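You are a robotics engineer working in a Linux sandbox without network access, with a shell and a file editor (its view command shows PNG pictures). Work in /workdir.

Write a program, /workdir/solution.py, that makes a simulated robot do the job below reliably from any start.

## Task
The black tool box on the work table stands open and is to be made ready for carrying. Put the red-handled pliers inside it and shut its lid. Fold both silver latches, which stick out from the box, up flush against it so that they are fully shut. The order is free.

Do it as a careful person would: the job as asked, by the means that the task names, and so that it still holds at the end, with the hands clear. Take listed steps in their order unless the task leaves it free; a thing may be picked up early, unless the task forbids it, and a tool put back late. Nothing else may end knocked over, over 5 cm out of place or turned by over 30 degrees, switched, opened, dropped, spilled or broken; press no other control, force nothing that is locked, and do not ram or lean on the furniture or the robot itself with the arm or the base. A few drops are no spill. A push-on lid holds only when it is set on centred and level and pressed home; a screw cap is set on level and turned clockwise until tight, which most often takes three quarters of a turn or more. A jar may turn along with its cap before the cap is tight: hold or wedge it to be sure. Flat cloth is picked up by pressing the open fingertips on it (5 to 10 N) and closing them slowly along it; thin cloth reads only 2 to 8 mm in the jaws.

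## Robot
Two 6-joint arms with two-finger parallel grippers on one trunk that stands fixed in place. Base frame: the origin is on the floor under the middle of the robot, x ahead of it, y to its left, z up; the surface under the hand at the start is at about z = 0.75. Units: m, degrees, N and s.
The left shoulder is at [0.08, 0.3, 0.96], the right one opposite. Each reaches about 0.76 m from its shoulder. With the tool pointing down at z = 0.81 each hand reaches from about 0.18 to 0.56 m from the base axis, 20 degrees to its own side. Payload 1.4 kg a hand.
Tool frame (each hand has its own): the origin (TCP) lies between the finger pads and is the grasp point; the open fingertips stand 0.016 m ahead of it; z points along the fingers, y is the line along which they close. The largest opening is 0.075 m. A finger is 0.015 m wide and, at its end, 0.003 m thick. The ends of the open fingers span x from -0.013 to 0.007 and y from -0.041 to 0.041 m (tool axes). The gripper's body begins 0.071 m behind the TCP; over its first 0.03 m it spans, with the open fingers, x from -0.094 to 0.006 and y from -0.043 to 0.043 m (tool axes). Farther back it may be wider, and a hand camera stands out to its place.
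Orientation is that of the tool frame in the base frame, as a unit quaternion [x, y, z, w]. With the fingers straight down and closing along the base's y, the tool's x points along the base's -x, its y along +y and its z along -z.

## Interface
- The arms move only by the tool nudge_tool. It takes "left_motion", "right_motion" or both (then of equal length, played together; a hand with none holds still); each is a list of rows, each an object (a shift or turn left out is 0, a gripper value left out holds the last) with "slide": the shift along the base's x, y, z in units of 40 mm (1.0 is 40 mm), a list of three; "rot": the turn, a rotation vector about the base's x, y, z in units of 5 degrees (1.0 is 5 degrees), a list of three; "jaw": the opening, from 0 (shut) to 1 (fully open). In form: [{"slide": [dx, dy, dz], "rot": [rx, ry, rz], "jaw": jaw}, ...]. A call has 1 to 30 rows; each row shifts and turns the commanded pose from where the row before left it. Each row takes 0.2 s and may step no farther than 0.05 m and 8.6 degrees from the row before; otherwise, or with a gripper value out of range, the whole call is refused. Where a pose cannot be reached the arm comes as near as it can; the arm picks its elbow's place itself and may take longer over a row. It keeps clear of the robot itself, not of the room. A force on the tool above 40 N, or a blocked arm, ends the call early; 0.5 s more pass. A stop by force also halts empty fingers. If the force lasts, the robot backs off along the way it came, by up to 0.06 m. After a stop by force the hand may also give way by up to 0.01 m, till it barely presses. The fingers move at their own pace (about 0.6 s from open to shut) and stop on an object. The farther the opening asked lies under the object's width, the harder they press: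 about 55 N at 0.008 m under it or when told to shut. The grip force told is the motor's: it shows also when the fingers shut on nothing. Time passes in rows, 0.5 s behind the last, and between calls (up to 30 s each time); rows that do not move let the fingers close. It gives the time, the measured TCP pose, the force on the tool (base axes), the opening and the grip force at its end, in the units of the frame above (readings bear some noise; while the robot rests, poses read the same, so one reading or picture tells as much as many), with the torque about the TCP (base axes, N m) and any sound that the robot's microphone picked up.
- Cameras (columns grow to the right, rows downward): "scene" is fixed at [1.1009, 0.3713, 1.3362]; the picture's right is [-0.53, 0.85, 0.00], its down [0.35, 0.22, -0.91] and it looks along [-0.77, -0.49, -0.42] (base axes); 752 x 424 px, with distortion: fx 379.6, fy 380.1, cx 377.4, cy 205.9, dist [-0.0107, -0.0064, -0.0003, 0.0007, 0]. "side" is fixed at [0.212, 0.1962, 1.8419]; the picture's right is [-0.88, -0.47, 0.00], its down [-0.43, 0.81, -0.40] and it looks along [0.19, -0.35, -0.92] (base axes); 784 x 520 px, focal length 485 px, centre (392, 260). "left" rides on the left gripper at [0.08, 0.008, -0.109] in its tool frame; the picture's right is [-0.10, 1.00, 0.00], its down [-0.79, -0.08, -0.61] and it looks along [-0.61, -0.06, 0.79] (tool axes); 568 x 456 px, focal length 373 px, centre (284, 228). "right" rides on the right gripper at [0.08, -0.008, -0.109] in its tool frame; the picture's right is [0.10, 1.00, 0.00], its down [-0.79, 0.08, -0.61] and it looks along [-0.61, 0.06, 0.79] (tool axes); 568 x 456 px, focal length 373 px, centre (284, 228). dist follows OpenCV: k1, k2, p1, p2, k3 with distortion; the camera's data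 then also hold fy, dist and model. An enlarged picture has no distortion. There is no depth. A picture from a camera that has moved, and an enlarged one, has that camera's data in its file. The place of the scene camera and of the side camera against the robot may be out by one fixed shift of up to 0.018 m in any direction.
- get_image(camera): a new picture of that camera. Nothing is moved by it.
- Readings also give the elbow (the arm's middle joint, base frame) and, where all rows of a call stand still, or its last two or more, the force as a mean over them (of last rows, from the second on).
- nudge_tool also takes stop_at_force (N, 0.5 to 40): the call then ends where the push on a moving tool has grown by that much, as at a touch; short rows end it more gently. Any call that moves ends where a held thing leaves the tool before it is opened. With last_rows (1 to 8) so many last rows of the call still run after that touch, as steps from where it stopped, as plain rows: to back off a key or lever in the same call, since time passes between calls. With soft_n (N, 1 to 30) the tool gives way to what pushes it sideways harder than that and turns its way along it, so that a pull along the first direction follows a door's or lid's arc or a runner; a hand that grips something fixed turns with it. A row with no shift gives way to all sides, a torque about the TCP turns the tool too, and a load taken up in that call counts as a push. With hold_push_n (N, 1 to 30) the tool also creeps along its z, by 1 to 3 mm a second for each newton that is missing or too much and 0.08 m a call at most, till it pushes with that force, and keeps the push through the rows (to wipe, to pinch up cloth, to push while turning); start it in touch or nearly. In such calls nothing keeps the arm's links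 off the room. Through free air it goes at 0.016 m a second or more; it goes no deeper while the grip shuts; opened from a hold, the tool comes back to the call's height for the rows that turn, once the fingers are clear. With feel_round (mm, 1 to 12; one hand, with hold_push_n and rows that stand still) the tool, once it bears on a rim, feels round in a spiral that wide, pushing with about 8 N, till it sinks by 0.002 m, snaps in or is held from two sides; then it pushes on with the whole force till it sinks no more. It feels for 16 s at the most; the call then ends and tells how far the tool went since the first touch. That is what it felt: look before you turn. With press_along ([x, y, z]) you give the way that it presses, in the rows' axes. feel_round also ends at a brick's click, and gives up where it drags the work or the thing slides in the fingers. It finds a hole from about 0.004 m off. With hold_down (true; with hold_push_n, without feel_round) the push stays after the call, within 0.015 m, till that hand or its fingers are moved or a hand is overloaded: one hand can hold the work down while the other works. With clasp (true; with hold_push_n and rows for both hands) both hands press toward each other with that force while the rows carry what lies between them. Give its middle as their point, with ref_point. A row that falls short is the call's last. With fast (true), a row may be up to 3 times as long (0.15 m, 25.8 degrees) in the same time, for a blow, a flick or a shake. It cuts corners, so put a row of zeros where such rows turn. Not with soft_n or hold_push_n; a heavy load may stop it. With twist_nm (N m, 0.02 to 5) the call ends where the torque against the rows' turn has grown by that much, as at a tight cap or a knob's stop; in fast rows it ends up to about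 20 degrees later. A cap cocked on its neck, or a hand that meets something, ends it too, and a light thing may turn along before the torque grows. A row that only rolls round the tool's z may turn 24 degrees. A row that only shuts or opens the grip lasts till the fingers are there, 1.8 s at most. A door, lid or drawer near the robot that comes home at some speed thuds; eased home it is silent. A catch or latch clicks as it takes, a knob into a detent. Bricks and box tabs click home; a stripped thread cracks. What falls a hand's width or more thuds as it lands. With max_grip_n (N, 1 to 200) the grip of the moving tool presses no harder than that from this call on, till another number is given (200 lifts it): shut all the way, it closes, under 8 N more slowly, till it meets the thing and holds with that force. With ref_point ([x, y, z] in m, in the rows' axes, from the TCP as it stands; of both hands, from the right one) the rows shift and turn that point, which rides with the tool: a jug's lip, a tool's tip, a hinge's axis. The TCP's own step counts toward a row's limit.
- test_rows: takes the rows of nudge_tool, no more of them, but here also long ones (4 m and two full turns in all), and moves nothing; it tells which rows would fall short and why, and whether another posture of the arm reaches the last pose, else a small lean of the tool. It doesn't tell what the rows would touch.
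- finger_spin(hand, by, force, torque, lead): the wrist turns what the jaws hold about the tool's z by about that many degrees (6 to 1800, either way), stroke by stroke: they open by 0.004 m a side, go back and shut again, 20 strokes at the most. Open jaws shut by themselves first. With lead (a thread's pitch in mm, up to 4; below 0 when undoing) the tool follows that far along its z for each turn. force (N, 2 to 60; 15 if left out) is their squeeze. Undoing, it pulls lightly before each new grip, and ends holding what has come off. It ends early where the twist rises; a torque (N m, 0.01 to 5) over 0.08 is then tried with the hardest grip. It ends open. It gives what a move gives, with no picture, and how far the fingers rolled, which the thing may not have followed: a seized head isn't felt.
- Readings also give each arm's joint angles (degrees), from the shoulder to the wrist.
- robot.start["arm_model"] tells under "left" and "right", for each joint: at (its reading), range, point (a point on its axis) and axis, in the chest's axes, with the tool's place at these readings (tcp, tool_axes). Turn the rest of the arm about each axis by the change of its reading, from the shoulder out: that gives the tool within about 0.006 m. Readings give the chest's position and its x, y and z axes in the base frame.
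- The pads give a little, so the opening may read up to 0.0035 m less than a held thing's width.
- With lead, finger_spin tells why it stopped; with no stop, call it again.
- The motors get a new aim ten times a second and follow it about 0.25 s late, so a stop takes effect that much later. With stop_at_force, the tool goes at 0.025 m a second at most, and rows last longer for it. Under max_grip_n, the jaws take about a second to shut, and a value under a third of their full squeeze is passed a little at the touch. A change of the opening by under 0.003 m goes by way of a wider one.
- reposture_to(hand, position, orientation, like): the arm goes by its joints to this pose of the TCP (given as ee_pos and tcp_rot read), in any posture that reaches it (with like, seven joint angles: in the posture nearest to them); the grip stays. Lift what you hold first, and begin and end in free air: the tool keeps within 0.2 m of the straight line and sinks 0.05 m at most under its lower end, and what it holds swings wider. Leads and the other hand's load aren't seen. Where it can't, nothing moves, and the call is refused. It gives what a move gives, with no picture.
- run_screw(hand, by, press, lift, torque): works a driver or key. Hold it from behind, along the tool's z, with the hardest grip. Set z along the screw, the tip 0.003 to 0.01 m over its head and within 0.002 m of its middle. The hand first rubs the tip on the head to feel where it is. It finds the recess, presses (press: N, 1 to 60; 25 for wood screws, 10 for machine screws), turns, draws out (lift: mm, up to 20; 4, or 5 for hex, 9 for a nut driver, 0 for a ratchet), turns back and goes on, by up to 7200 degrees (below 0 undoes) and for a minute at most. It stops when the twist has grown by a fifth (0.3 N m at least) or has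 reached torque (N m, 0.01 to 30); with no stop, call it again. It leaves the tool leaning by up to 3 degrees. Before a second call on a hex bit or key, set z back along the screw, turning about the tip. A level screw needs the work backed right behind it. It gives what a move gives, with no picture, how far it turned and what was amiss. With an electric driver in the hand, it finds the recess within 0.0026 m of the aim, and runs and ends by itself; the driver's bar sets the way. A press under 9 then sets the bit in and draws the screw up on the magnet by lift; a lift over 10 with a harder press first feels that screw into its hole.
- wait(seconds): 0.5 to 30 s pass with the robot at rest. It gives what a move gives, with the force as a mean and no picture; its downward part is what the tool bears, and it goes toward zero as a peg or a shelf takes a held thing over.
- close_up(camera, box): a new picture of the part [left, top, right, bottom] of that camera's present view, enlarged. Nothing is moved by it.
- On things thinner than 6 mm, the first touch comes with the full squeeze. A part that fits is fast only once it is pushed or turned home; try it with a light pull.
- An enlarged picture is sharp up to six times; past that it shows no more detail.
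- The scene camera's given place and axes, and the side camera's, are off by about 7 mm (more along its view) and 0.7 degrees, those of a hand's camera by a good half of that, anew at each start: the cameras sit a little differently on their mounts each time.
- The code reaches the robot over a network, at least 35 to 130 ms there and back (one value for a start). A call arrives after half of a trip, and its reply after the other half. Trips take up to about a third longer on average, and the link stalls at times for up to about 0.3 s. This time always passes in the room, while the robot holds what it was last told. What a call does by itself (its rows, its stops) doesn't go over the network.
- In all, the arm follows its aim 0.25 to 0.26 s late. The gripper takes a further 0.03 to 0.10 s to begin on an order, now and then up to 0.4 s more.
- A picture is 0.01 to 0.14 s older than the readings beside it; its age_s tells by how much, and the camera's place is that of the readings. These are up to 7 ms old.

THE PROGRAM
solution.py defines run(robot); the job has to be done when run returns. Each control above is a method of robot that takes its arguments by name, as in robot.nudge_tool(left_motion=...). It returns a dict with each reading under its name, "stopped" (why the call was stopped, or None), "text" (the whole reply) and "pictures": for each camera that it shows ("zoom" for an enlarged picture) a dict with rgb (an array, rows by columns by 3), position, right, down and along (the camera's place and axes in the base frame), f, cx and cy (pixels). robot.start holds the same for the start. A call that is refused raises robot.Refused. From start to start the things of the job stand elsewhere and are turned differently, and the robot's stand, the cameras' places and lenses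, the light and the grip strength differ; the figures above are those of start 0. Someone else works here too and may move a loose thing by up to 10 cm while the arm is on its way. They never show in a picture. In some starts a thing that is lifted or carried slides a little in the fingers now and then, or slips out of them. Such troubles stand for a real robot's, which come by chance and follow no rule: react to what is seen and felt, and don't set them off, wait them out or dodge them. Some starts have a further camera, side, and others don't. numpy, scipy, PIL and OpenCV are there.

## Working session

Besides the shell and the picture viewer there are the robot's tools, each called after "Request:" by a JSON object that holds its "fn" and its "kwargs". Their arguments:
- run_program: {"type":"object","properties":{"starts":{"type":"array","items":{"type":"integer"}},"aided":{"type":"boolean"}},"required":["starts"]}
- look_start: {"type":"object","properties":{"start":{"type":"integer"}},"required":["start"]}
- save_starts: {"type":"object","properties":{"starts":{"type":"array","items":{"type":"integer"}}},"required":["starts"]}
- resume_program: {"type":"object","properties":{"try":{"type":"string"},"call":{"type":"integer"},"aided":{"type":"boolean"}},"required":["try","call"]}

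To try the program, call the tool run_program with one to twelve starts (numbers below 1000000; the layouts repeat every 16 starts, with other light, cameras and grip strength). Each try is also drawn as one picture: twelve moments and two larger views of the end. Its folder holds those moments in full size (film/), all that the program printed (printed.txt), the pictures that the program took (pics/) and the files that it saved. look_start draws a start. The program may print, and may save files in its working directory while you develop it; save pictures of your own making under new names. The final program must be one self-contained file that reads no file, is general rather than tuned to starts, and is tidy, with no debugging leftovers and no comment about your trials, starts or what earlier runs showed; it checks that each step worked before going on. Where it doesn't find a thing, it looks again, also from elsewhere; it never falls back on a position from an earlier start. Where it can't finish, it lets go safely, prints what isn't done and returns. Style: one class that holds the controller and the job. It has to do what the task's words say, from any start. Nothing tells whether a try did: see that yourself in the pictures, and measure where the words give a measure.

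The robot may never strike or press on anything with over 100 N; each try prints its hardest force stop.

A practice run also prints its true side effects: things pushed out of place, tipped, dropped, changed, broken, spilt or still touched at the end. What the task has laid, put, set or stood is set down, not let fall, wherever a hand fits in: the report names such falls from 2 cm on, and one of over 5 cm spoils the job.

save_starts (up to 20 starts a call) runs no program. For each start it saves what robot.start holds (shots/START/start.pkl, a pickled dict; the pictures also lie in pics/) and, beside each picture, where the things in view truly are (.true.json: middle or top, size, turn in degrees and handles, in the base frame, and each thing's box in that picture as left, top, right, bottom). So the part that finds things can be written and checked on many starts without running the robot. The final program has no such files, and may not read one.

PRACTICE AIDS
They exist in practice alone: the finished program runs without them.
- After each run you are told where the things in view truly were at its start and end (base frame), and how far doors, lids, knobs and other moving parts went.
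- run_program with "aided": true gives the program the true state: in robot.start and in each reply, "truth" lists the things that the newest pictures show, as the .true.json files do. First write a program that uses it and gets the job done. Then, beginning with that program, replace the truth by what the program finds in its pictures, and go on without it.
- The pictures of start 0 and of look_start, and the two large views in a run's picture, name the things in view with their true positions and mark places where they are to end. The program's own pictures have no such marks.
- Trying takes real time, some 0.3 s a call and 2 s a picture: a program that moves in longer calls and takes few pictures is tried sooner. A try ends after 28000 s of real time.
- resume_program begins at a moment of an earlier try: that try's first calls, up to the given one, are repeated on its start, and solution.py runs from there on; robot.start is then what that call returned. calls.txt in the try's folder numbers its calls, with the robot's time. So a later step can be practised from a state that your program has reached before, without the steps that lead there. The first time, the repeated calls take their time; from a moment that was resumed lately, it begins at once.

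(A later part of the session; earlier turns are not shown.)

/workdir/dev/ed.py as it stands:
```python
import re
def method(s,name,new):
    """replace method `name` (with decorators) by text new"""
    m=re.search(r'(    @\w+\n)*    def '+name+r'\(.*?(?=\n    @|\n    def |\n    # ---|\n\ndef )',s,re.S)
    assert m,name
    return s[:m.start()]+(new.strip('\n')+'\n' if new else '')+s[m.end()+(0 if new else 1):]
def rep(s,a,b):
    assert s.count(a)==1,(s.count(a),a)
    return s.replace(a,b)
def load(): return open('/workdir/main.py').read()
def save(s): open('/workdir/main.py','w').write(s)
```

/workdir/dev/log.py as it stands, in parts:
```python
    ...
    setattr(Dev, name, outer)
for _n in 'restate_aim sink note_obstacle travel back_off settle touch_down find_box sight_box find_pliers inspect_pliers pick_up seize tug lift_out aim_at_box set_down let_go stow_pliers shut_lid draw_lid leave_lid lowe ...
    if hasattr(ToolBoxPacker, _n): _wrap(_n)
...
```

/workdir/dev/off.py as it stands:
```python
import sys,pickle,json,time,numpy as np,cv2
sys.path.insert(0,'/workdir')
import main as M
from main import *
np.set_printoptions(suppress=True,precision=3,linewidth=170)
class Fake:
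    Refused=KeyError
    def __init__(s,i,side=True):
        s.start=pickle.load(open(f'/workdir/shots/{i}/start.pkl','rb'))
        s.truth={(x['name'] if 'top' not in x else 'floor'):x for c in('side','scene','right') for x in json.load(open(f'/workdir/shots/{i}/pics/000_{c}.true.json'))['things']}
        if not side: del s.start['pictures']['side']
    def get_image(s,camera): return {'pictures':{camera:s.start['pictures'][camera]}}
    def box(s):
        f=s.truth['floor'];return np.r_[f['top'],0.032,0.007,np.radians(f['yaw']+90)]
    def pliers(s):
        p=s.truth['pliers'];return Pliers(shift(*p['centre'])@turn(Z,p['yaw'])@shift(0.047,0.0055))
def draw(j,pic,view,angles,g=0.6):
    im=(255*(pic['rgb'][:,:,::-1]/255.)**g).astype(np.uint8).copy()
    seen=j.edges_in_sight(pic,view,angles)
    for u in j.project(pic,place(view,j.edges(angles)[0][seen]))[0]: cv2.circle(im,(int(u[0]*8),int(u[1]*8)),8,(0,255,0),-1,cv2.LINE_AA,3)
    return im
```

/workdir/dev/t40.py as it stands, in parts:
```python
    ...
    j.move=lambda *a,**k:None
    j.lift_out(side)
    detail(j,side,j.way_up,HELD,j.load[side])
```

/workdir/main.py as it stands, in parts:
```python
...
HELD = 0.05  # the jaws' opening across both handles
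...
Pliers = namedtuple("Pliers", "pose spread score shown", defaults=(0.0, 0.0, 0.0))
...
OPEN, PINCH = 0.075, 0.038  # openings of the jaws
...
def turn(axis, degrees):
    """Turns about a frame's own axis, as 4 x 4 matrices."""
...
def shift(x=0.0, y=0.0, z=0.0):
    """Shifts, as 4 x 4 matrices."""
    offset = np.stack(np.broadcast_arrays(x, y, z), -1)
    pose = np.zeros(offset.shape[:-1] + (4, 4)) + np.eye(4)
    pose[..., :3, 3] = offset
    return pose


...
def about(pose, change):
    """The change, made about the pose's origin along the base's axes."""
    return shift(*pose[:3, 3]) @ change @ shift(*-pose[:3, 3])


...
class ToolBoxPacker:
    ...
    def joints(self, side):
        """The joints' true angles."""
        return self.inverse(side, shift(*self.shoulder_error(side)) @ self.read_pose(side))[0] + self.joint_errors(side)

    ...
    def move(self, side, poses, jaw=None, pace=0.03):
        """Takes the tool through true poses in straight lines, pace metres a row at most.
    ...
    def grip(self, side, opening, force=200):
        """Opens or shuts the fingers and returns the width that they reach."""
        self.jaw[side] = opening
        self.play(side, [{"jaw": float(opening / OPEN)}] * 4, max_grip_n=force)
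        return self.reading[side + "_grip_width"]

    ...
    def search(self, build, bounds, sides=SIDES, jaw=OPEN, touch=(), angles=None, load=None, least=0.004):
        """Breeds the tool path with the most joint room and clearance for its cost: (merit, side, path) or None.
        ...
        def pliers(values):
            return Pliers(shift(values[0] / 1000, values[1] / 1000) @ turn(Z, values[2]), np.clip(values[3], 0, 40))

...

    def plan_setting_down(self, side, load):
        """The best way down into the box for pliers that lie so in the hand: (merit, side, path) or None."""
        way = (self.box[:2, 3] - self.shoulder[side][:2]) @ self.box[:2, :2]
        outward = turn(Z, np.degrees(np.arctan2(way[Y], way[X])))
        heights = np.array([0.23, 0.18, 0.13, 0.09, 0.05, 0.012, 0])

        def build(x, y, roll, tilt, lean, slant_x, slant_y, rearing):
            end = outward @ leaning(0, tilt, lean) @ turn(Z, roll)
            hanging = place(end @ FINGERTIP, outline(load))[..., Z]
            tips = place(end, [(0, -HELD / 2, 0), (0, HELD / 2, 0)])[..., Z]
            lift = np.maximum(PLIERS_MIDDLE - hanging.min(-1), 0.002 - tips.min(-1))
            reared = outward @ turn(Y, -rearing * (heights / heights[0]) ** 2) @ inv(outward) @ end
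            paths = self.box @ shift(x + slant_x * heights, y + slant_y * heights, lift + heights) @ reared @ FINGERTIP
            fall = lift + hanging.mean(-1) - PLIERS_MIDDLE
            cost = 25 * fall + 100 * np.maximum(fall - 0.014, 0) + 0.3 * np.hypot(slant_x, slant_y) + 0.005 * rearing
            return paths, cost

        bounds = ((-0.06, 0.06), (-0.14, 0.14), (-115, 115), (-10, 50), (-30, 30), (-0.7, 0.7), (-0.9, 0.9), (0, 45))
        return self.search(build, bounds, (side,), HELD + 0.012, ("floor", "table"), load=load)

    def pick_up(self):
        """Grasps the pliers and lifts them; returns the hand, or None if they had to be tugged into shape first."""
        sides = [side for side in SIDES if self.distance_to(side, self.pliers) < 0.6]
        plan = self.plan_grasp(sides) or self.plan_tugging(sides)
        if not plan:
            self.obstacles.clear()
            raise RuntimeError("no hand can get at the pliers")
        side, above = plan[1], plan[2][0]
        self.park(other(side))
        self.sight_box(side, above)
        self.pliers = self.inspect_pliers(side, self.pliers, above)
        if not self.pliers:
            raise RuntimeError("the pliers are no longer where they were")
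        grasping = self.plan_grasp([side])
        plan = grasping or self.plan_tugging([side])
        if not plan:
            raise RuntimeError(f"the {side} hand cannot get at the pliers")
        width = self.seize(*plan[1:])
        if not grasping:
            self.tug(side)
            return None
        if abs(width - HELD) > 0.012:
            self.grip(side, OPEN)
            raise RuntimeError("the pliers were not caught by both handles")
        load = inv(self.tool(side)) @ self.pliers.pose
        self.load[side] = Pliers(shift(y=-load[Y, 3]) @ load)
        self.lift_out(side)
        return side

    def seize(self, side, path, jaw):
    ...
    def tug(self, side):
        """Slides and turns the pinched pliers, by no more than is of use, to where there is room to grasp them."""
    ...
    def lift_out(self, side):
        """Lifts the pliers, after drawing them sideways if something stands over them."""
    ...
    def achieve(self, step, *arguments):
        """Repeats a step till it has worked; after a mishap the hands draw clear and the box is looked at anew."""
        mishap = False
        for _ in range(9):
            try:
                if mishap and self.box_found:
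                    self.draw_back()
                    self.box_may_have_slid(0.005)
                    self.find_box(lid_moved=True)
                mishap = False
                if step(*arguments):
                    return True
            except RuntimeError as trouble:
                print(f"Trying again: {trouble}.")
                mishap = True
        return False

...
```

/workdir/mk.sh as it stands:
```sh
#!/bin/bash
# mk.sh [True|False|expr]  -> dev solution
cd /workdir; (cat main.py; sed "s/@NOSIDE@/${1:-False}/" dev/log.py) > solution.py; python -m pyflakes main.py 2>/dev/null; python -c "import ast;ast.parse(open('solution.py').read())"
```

```bash
cd /workdir/dev && export OMP_NUM_THREADS=1 && python rp.py 32:270 3 12 14 25 26 33 39 && cp ../v/a.jpg ../v/b.jpg; cd ..; sed -n 118,182p runs/032_start263/log.txt | sed 's/box \[[^]]*\] pl/pl/; s/  */ /g; s/\.0*\([] ,]\)/\1/g' | cut -c1-175 | grep -v "sink\|picture\|settle" | sed -n 8,52p
```

```text
 r t117.5 n1 tip [ 0.027 -0.368 0.055] err [1 1 2] [ 0.2 -0.1 0.1] trim [0 0 0] F [0.4, 1.2, 1.8] T [-0.05, 0.07, -0.01] w 0.075 | lid 105 L 100 R 100 pl [0.315, -0.194, 0.758
 spot right score 0.93 shown 0.90 at [ 0.315 -0.209 0.766] 145.1 spread 6 raised 0.000
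 r t119.2 n1 tip [ 0.026 -0.366 0.051] err [-2 -2 -1] [-0.2 0.6 0.1] trim [ 1 2 -1] F [-0.7, -0.9, 1] T [0.06, 0.08, 0.05] w 0.075 | lid 105 L 100 R 100 pl [0.315, -0.194, 0.7
 r t120 n1 tip [ 0.026 -0.363 0.052] err [-1 -0 -1] [0 0.2 0.2] trim [2 2 1] F [-2.7, -1, -0.9] T [0.03, -0.01, 0.08] w 0.075 | lid 105 L 100 R 100 pl [0.315, -0.194, 0.758] 1
 r t120.8 n1 tip [ 0.027 -0.363 0.053] err [ 1 0 -2] [0 0.1 0.1] trim [1 1 1] F [-0.3, 0.6, 0.2] T [0.04, -0.03, -0.02] w 0.075 | lid 105 L 100 R 100 pl [0.315, -0.194, 0.758]
 r t121.5 n1 tip [ 0.028 -0.36 0.043] err [3 1 2] [ 0.1 -0.4 0.1] trim [1 1 1] F [1.1, 0.8, 2.5] T [0, 0.1, -0.01] w 0.075 | lid 105 L 100 R 100 pl [0.315, -0.194, 0.758] 148 
 r t122.3 n1 tip [ 0.027 -0.361 0.031] err [2 2 2] [ 0 -0.2 0.1] trim [1 1 1] F [1.2, -0.7, 2.1] T [0, 0.11, 0.03] w 0.075 | lid 105 L 100 R 100 pl [0.315, -0.194, 0.758] 148 
 r t123.1 n1 tip [ 0.027 -0.362 0.019] err [2 1 3] [ 0 -0.2 0.1] trim [1 1 1] F [1, 0.2, 2.4] T [0.05, 0.08, 0.04] w 0.075 | lid 105 L 100 R 100 pl [0.315, -0.194, 0.758] 148 
 touch_down ['right']
 r t123.9 n1 tip [ 0.027 -0.362 0.014] err [3 2 2] [ 0.1 -0.2 0.1] trim [1 1 1] F [0.3, -0.2, 2.9] T [0.03, 0.08, 0.02] w 0.075 | lid 105 L 100 R 100 pl [0.315, -0.194, 0.758]
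 r t124.7 n1 tip [ 0.027 -0.362 0.011] err [3 1 2] [ 0.1 -0.2 0.1] trim [1 1 1] F [0.2, 0.5, 2.2] T [-0.08, 0.05, 0.03] w 0.075 | lid 105 L 100 R 100 pl [0.315, -0.194, 0.758]
 r t125.4 n1 tip [ 0.028 -0.362 0.01 ] err [3 1 6] [-0.1 -0.3 -0 ] trim [1 1 1] F [-2, 0.4, 6.9] T [-0.31, -0.07, -0.08] w 0.075 | lid 105 L 100 R 100 pl [0.315, -0.194, 0.758
 r t126.2 n1 tip [ 0.028 -0.363 0.009] err [3 0 9] [-0.7 -0.5 0.2] trim [1 1 1] F [-1.1, 1.1, 8.6] T [-0.55, -0.15, -0.06] w 0.0749 | lid 105 L 100 R 100 pl [0.315, -0.194, 0.
 spot right score 0.84 shown 0.92 at [ 0.308 -0.203 0.773] 145.1 spread 3 raised 0.006
 spot right score 0.89 shown 0.94 at [ 0.314 -0.207 0.766] 145.1 spread 5 raised 0.000
 r t129.6 n4 tip [ 0.027 -0.365 0.031] err [-3 -1 -4] [-0.4 0.7 -0.1] trim [1 1 1] F [1.4, 1.3, -3.6] T [0.07, -0.06, -0.02] w 0.075 | lid 105 L 100 R 100 pl [0.315, -0.194, 0
 r t130.6 n2 tip [ 0.013 -0.364 0.04 ] err [ 3 -1 -2] [-0.4 -0 0.1] trim [-5 5 6] F [5.2, 2.3, -2.6] T [-0.02, -0.08, 0.08] w 0.075 | lid 105 L 100 R 100 pl [0.315, -0.194, 0.
 r t131.4 n1 tip [ 0.015 -0.366 0.039] err [1 1 0] [-0.5 0 -0.2] trim [-3 1 2] F [1.7, 1.7, 1.5] T [-0.03, 0, -0.05] w 0.075 | lid 105 L 100 R 100 pl [0.315, -0.194, 0.758] 14
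 r t132.1 n1 tip [ 0.018 -0.365 0.038] err [2 1 1] [-0.4 -0.1 -0.3] trim [-1 -1 0] F [-0.2, 1, 2.7] T [-0.05, 0.08, -0.1] w 0.075 | lid 105 L 100 R 100 pl [0.315, -0.194, 0.75
 r t132.9 n1 tip [ 0.019 -0.365 0.038] err [2 1 2] [-0.4 -0.3 -0.3] trim [-2 -1 -1] F [1.4, 2, 0.8] T [-0.06, 0.05, -0.09] w 0.075 | lid 105 L 100 R 100 pl [0.315, -0.194, 0.7
 r t133.7 n1 tip [ 0.019 -0.365 0.031] err [2 1 2] [-0.2 -0.3 -0.3] trim [-2 -1 -1] F [0.4, 1.5, 2.6] T [-0.05, 0.08, -0.06] w 0.075 | lid 105 L 100 R 100 pl [0.315, -0.194, 0
 r t134.5 n1 tip [ 0.018 -0.366 0.023] err [2 1 2] [-0.4 -0.3 -0.3] trim [-2 -1 -1] F [-1, 0.7, 3.2] T [-0.12, 0.06, -0.06] w 0.075 | lid 105 L 100 R 100 pl [0.315, -0.194, 0.
 touch_down ['right']
 r t135.2 n1 tip [ 0.018 -0.366 0.018] err [2 1 2] [-0.3 -0.2 -0.3] trim [-2 -1 -1] F [0.3, 1.2, 1.3] T [-0.04, 0.05, -0.03] w 0.075 | lid 105 L 100 R 100 pl [0.315, -0.194, 0
 r t136 n1 tip [ 0.019 -0.366 0.015] err [2 1 3] [-0.2 -0.3 -0.2] trim [-2 -1 -1] F [1.8, 0.6, 1.9] T [-0.05, 0.07, 0.03] w 0.075 | lid 105 L 100 R 100 pl [0.315, -0.194, 0.75
 r t136.8 n1 tip [ 0.018 -0.365 0.011] err [3 1 3] [-0.3 -0.3 -0.3] trim [-2 -1 -1] F [-0.3, -0.5, 1.6] T [-0.08, 0.04, 0.01] w 0.075 | lid 105 L 100 R 100 pl [0.315, -0.194, 
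 r t137.6 n1 tip [ 0.019 -0.365 0.007] err [3 1 2] [-0.2 -0.3 -0.2] trim [-2 -1 -1] F [-0.9, 0.8, 3] T [-0.06, 0.02, -0.08] w 0.075 | lid 105 L 100 R 100 pl [0.315, -0.194, 0.
 r t138.3 n1 tip [ 0.018 -0.365 0.003] err [3 2 2] [-0.4 -0.3 -0.2] trim [-2 -1 -1] F [-1.5, -0.6, 3] T [-0.07, 0.04, 0.02] w 0.075 | lid 105 L 100 R 100 pl [0.315, -0.194, 0.
 r t139.1 n1 tip [ 0.019 -0.366 0.002] err [3 1 5] [-0.4 -0.4 -0.2] trim [-2 -1 -1] F [-1.4, 0.5, 5.1] T [-0.32, -0.13, -0.09] w 0.075 | lid 105 L 100 R 100 pl [0.315, -0.194,
 r t139.9 n1 tip [ 0.019 -0.367 0.001] err [3 0 8] [-0.9 -0.4 -0.1] trim [-2 -1 -1] F [-1.8, 1.3, 8.2] T [-0.69, -0.28, -0.13] w 0.0749 | lid 105 L 100 R 100 pl [0.315, -0.194
 r t140.6 n1 tip [ 0.02 -0.367 0 ] err [ 3 -0 11] [-1.2 -0.5 -0 ] trim [-2 -1 -1] F [-3, 2.7, 12.3] T [-1.06, -0.45, -0.16] w 0.0749 | lid 105 L 100 R 100 pl [0.315, -0.194, 0
 spot right score 0.88 shown 0.99 at [ 0.317 -0.208 0.763] 145.1 spread 6 raised -0.003
 spot right score 0.86 shown 0.97 at [ 0.313 -0.206 0.766] 145.1 spread 5 raised 0.000
 r t144 n4 tip [ 0.018 -0.371 0.02 ] err [-3 -1 -3] [-0.3 0.6 0.1] trim [-2 -1 -1] F [-1.3, 0, -2.8] T [-0.01, -0.03, -0.02] w 0.075 | lid 105 L 100 R 100 pl [0.315, -0.194, 0
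 r t145 n2 tip [ 0.036 -0.36 0.032] err [-0 -0 0] [-0 -0.5 -0.4] trim [ 8 -3 4] F [-2.9, -0.5, 0.9] T [-0.05, -0.1, -0.06] w 0.075 | lid 105 L 100 R 100 pl [0.315, -0.194, 0.7
 r t145.7 n1 tip [ 0.033 -0.36 0.03 ] err [ 4 -1 3] [-0.1 -0.6 -0.1] trim [ 2 -0 0] F [1.1, -0.6, 1.5] T [-0.02, 0.05, 0.05] w 0.075 | lid 105 L 100 R 100 pl [0.315, -0.194, 0
 r t146.5 n1 tip [ 0.027 -0.364 0.026] err [ 2 -1 1] [-0.2 -0 -0 ] trim [-3 1 -2] F [1.3, 0, 1.1] T [-0.03, 0.04, -0.02] w 0.075 | lid 105 L 100 R 100 pl [0.315, -0.194, 0.758
 r t147.3 n1 tip [ 0.027 -0.364 0.026] err [ 1 -1 1] [-0.2 -0 -0 ] trim [-2 1 -2] F [0.1, 0, 0.2] T [-0.03, 0.02, 0.04] w 0.075 | lid 105 L 100 R 100 pl [0.315, -0.194, 0.758]
 r t148 n1 tip [ 0.028 -0.363 0.021] err [ 3 -0 3] [-0 -0.3 -0 ] trim [-2 1 -2] F [0.3, -0.2, 1.8] T [-0.06, 0.07, 0.01] w 0.075 | lid 105 L 100 R 100 pl [0.315, -0.194, 0.758
 r t148.8 n1 tip [ 0.027 -0.363 0.013] err [ 1 -0 3] [-0.1 -0.3 -0 ] trim [-2 1 -2] F [0.3, -0.1, 2.1] T [-0.09, 0.05, 0.02] w 0.075 | lid 105 L 100 R 100 pl [0.315, -0.194, 0
 touch_down ['right']
 r t149.6 n1 tip [ 0.028 -0.363 0.011] err [2 0 4] [-0.1 -0.3 -0 ] trim [-2 1 -2] F [1, -0.6, 3.5] T [-0.2, -0.09, 0] w 0.075 | lid 105 L 100 R 100 pl [0.315, -0.194, 0.758] 1
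 r t150.4 n1 tip [ 0.029 -0.363 0.01 ] err [ 3 -1 8] [-0.6 -0.4 -0.2] trim [-2 1 -2] F [-2.2, 1.1, 8.8] T [-0.47, -0.14, -0.11] w 0.0749 | lid 105 L 100 R 100 pl [0.315, -0.19
 r t151.1 n1 tip [ 0.029 -0.364 0.009] err [ 2 -2 10] [-1.3 -0.5 0.1] trim [-2 1 -2] F [-2, 0.4, 10.5] T [-0.7, -0.31, -0.12] w 0.075 | lid 105 L 100 R 100 pl [0.315, -0.194, 
 r t151.9 n1 tip [ 0.029 -0.365 0.008] err [ 2 -2 14] [-1.8 -0.5 0.3] trim [-2 1 -2] F [-2.9, 3.1, 13.8] T [-0.95, -0.41, -0.11] w 0.075 | lid 105 L 100 R 100 pl [0.315, -0.19
```

View /workdir/v/b.jpg

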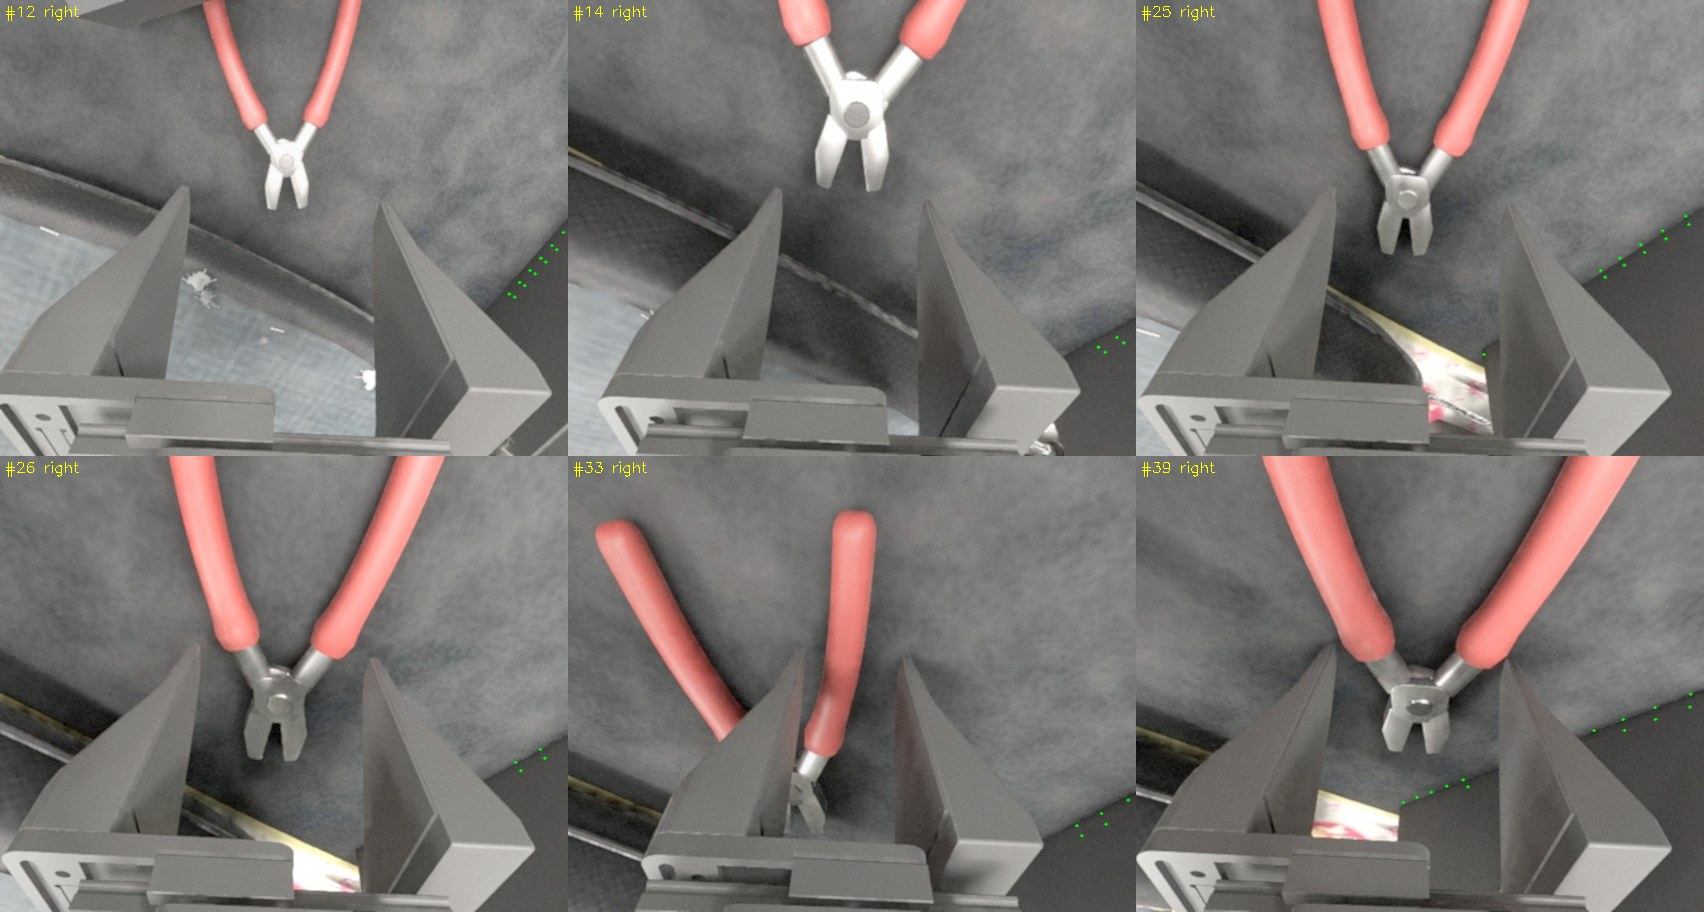

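```bash
cd /workdir && ls -ld --time-style=full-iso runs/032_* | awk '{print $7,$9}' | sort | cut -c1-8,19-; cd dev && export OMP_NUM_THREADS=1 OPENBLAS_NUM_THREADS=1 && cat > e31.py <<'E'
from ed import *
s=load()
s=method(s,'lift_out','')
s=rep(s,'''    def plan_setting_down(self, side, load):''','''    def plan_lifting(self, side, load):
        """The best way up, after a draw sideways if something stands over the pliers: (merit, side, path) or None."""
        tool, outward, share = self.tool(side), turn(Z, np.degrees(self.joints(side)[0])), np.linspace(0, 1, 7)

        def build(x, y, slant_x, slant_y, rearing, swing):
            rise = 0.19 * share
            paths = about(tool, shift(x + slant_x * rise, y + slant_y * rise, 0.012 + rise) @ turn(Z, swing * share)
                          @ outward @ turn(Y, -rearing * share) @ inv(outward)) @ tool
            return paths, 15 * np.hypot(x, y) + 0.5 * np.hypot(slant_x, slant_y) + 0.006 * (abs(rearing) + abs(swing))

        bounds = ((-0.04, 0.1), (-0.05, 0.05), (-0.6, 0.6), (-0.6, 0.6), (-20, 50), (-45, 45))
        return self.search(build, bounds, (side,), HELD, ("table",), load=load, least=-0.01)

    def plan_setting_down(self, side, load):''')
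s=rep(s,'''        if not grasping:
            self.tug(side)
            return None
        if abs(width - HELD) > 0.012:
            self.grip(side, OPEN)
            raise RuntimeError("the pliers were not caught by both handles")
        load = inv(self.tool(side)) @ self.pliers.pose
        self.load[side] = Pliers(shift(y=-load[Y, 3]) @ load)
        self.lift_out(side)
        return side
''','''        if grasping and abs(width - HELD) > 0.012:
            self.grip(side, OPEN)
            raise RuntimeError("the pliers were not caught by both handles")
        in_hand = inv(self.tool(side)) @ self.pliers.pose
        load = Pliers(shift(y=-in_hand[Y, 3]) @ in_hand)
        lifting = grasping and self.plan_lifting(side, load)
        if not lifting:
            self.tug(side)
            return None
        self.load[side], self.way_up = load, [shift(z=0.012) @ self.tool(side), *lifting[2]]
        self.move(side, self.way_up, pace=0.015)
        return side
''')
s=rep(s,"for _ in range(9):\n            try:","for _ in range(14):\n            try:")
s=rep(s,"returns the hand, or None if they had to be tugged into shape first.","returns the hand, or None if they had to be shut or slid first.")
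save(s)
E
python e31.py && sed -i 's/j.lift_out(side)/j.way_up=j.plan_lifting(side,j.load[side])[2]/' t40.py && python t40.py | cut -c1-150 && awk 'length>120' ../main.py | wc -l && grep -n -A3 "^    def holds" ../main.py | head -3 && grep -n -B4 "^    def holds" ../main.py
```

```text
09:53:58 runs/032_start275
09:54:01 runs/032_start277
09:54:15 runs/032_start276
09:54:26 runs/032_start273
09:54:40 runs/032_start272
09:55:13 runs/032_start271
09:55:23 runs/032_start278
09:56:27 runs/032_start267
09:57:46 runs/032_start265
09:57:49 runs/032_start281
09:57:53 runs/032_start263
10:02:20 runs/032_start270
30:267 truth [0.239, -0.085, 0.758] 3.0 est [ 0.245 -0.081  0.765] outline x 0.17151178456411456 tool [ 0.242 -0.085  0.773] shoulder [-0.003 -0.008  
[ 0.274 -0.115  0.785] [-54.  68.  47.  72.  11. -54.] room 15 clr 22 fingers 26 body | hand 22 body | wrist 53 body | fore 127 body | load 26 trunk |
[ 0.274 -0.115  0.816] [-53.  61.  53.  70.  12. -54.] room 17 clr 20 fingers 24 body | hand 20 body | wrist 70 lid side | fore 158 body | load 20 tru
[ 0.275 -0.115  0.848] [-53.  55.  57.  69.  12. -54.] room 18 clr 21 fingers 24 body | hand 27 body | wrist 82 lid side | fore 154 trunk | load 21 tr
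[ 0.276 -0.115  0.88 ] [-53.  50.  59.  69.  12. -54.] room 18 clr 22 fingers 43 body | hand 51 body | wrist 95 lid side | fore 146 trunk | load 22 tr
[ 0.276 -0.116  0.911] [-53.  45.  59.  70.  12. -53.] room 17 clr 29 fingers 70 body | hand 80 body | wrist 109 lid side | fore 140 trunk | load 29 t
[ 0.277 -0.116  0.943] [-53.  42.  58.  71.  12. -53.] room 16 clr 49 fingers 98 body | hand 111 body | wrist 124 lid side | fore 135 trunk | load 49 
[ 0.278 -0.116  0.975] [-53.  39.  57.  72.  12. -53.] room 15 clr 74 fingers 127 body | hand 136 trunk | wrist 141 lid side | fore 131 trunk | load 7
30:263 truth [0.224, -0.21, 0.758] -155.0 est [ 0.235 -0.213  0.767] outline x 0.15370696707884104 tool [ 0.235 -0.211  0.77 ] shoulder [-0.021  0.003
[ 0.285 -0.216  0.782] [ 20.  36. 110.  48.   2.  -5.] room 36 clr 20 fingers 76 body | hand 56 trunk | wrist 20 body | fore 125 lid side | load 25 tr
[ 0.285 -0.216  0.814] [ 20.  29. 111.  51.   1.  -5.] room 34 clr 20 fingers 77 body | hand 72 trunk | wrist 42 lid side | fore 145 lid side | load 2
[ 0.286 -0.216  0.846] [ 20.  23. 112.  54.   1.  -6.] room 30 clr 21 fingers 78 body | hand 78 body | wrist 55 lid side | fore 164 lid side | load 21
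[ 0.287 -0.216  0.877] [ 20.  17. 111.  58.   1.  -6.] room 27 clr 23 fingers 91 body | hand 96 body | wrist 68 lid side | fore 184 lid side | load 23
[ 0.288 -0.216  0.909] [ 20.  12. 109.  62.   1.  -6.] room 23 clr 28 fingers 108 trunk | hand 115 lid side | wrist 82 lid side | fore 207 lid side | 
[ 0.289 -0.216  0.941] [ 19.   8. 106.  66.   1.  -6.] room 18 clr 46 fingers 120 trunk | hand 122 lid side | wrist 96 lid side | fore 206 trunk | loa
[ 0.29  -0.216  0.972] [ 19.   4. 102.  70.   0.  -6.] room 14 clr 69 fingers 128 lid side | hand 129 lid side | wrist 113 lid | fore 205 trunk | load
0
1299:    def holds(self, side):
1300-        """Whether the hand still has the pliers; if not, they are taken to lie under it."""
1301-        if self.load[side] is not None and self.reading[side + "_grip_width"] < 0.008:
1295-        self.pliers = moved(self.pliers, self.tool(side) @ inv(tool))
1296-        self.release(side)
1297-        self.back_off(side)
1298-
1299:    def holds(self, side):
```

```bash
cd /workdir && sed -i "s/ tug lift_out / tug plan_lifting /" dev/log.py && cp main.py dev/main_v31.py && ./mk.sh True && python -c "import ast;ast.parse(open('solution.py').read())"
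```

```text
(no output)
```

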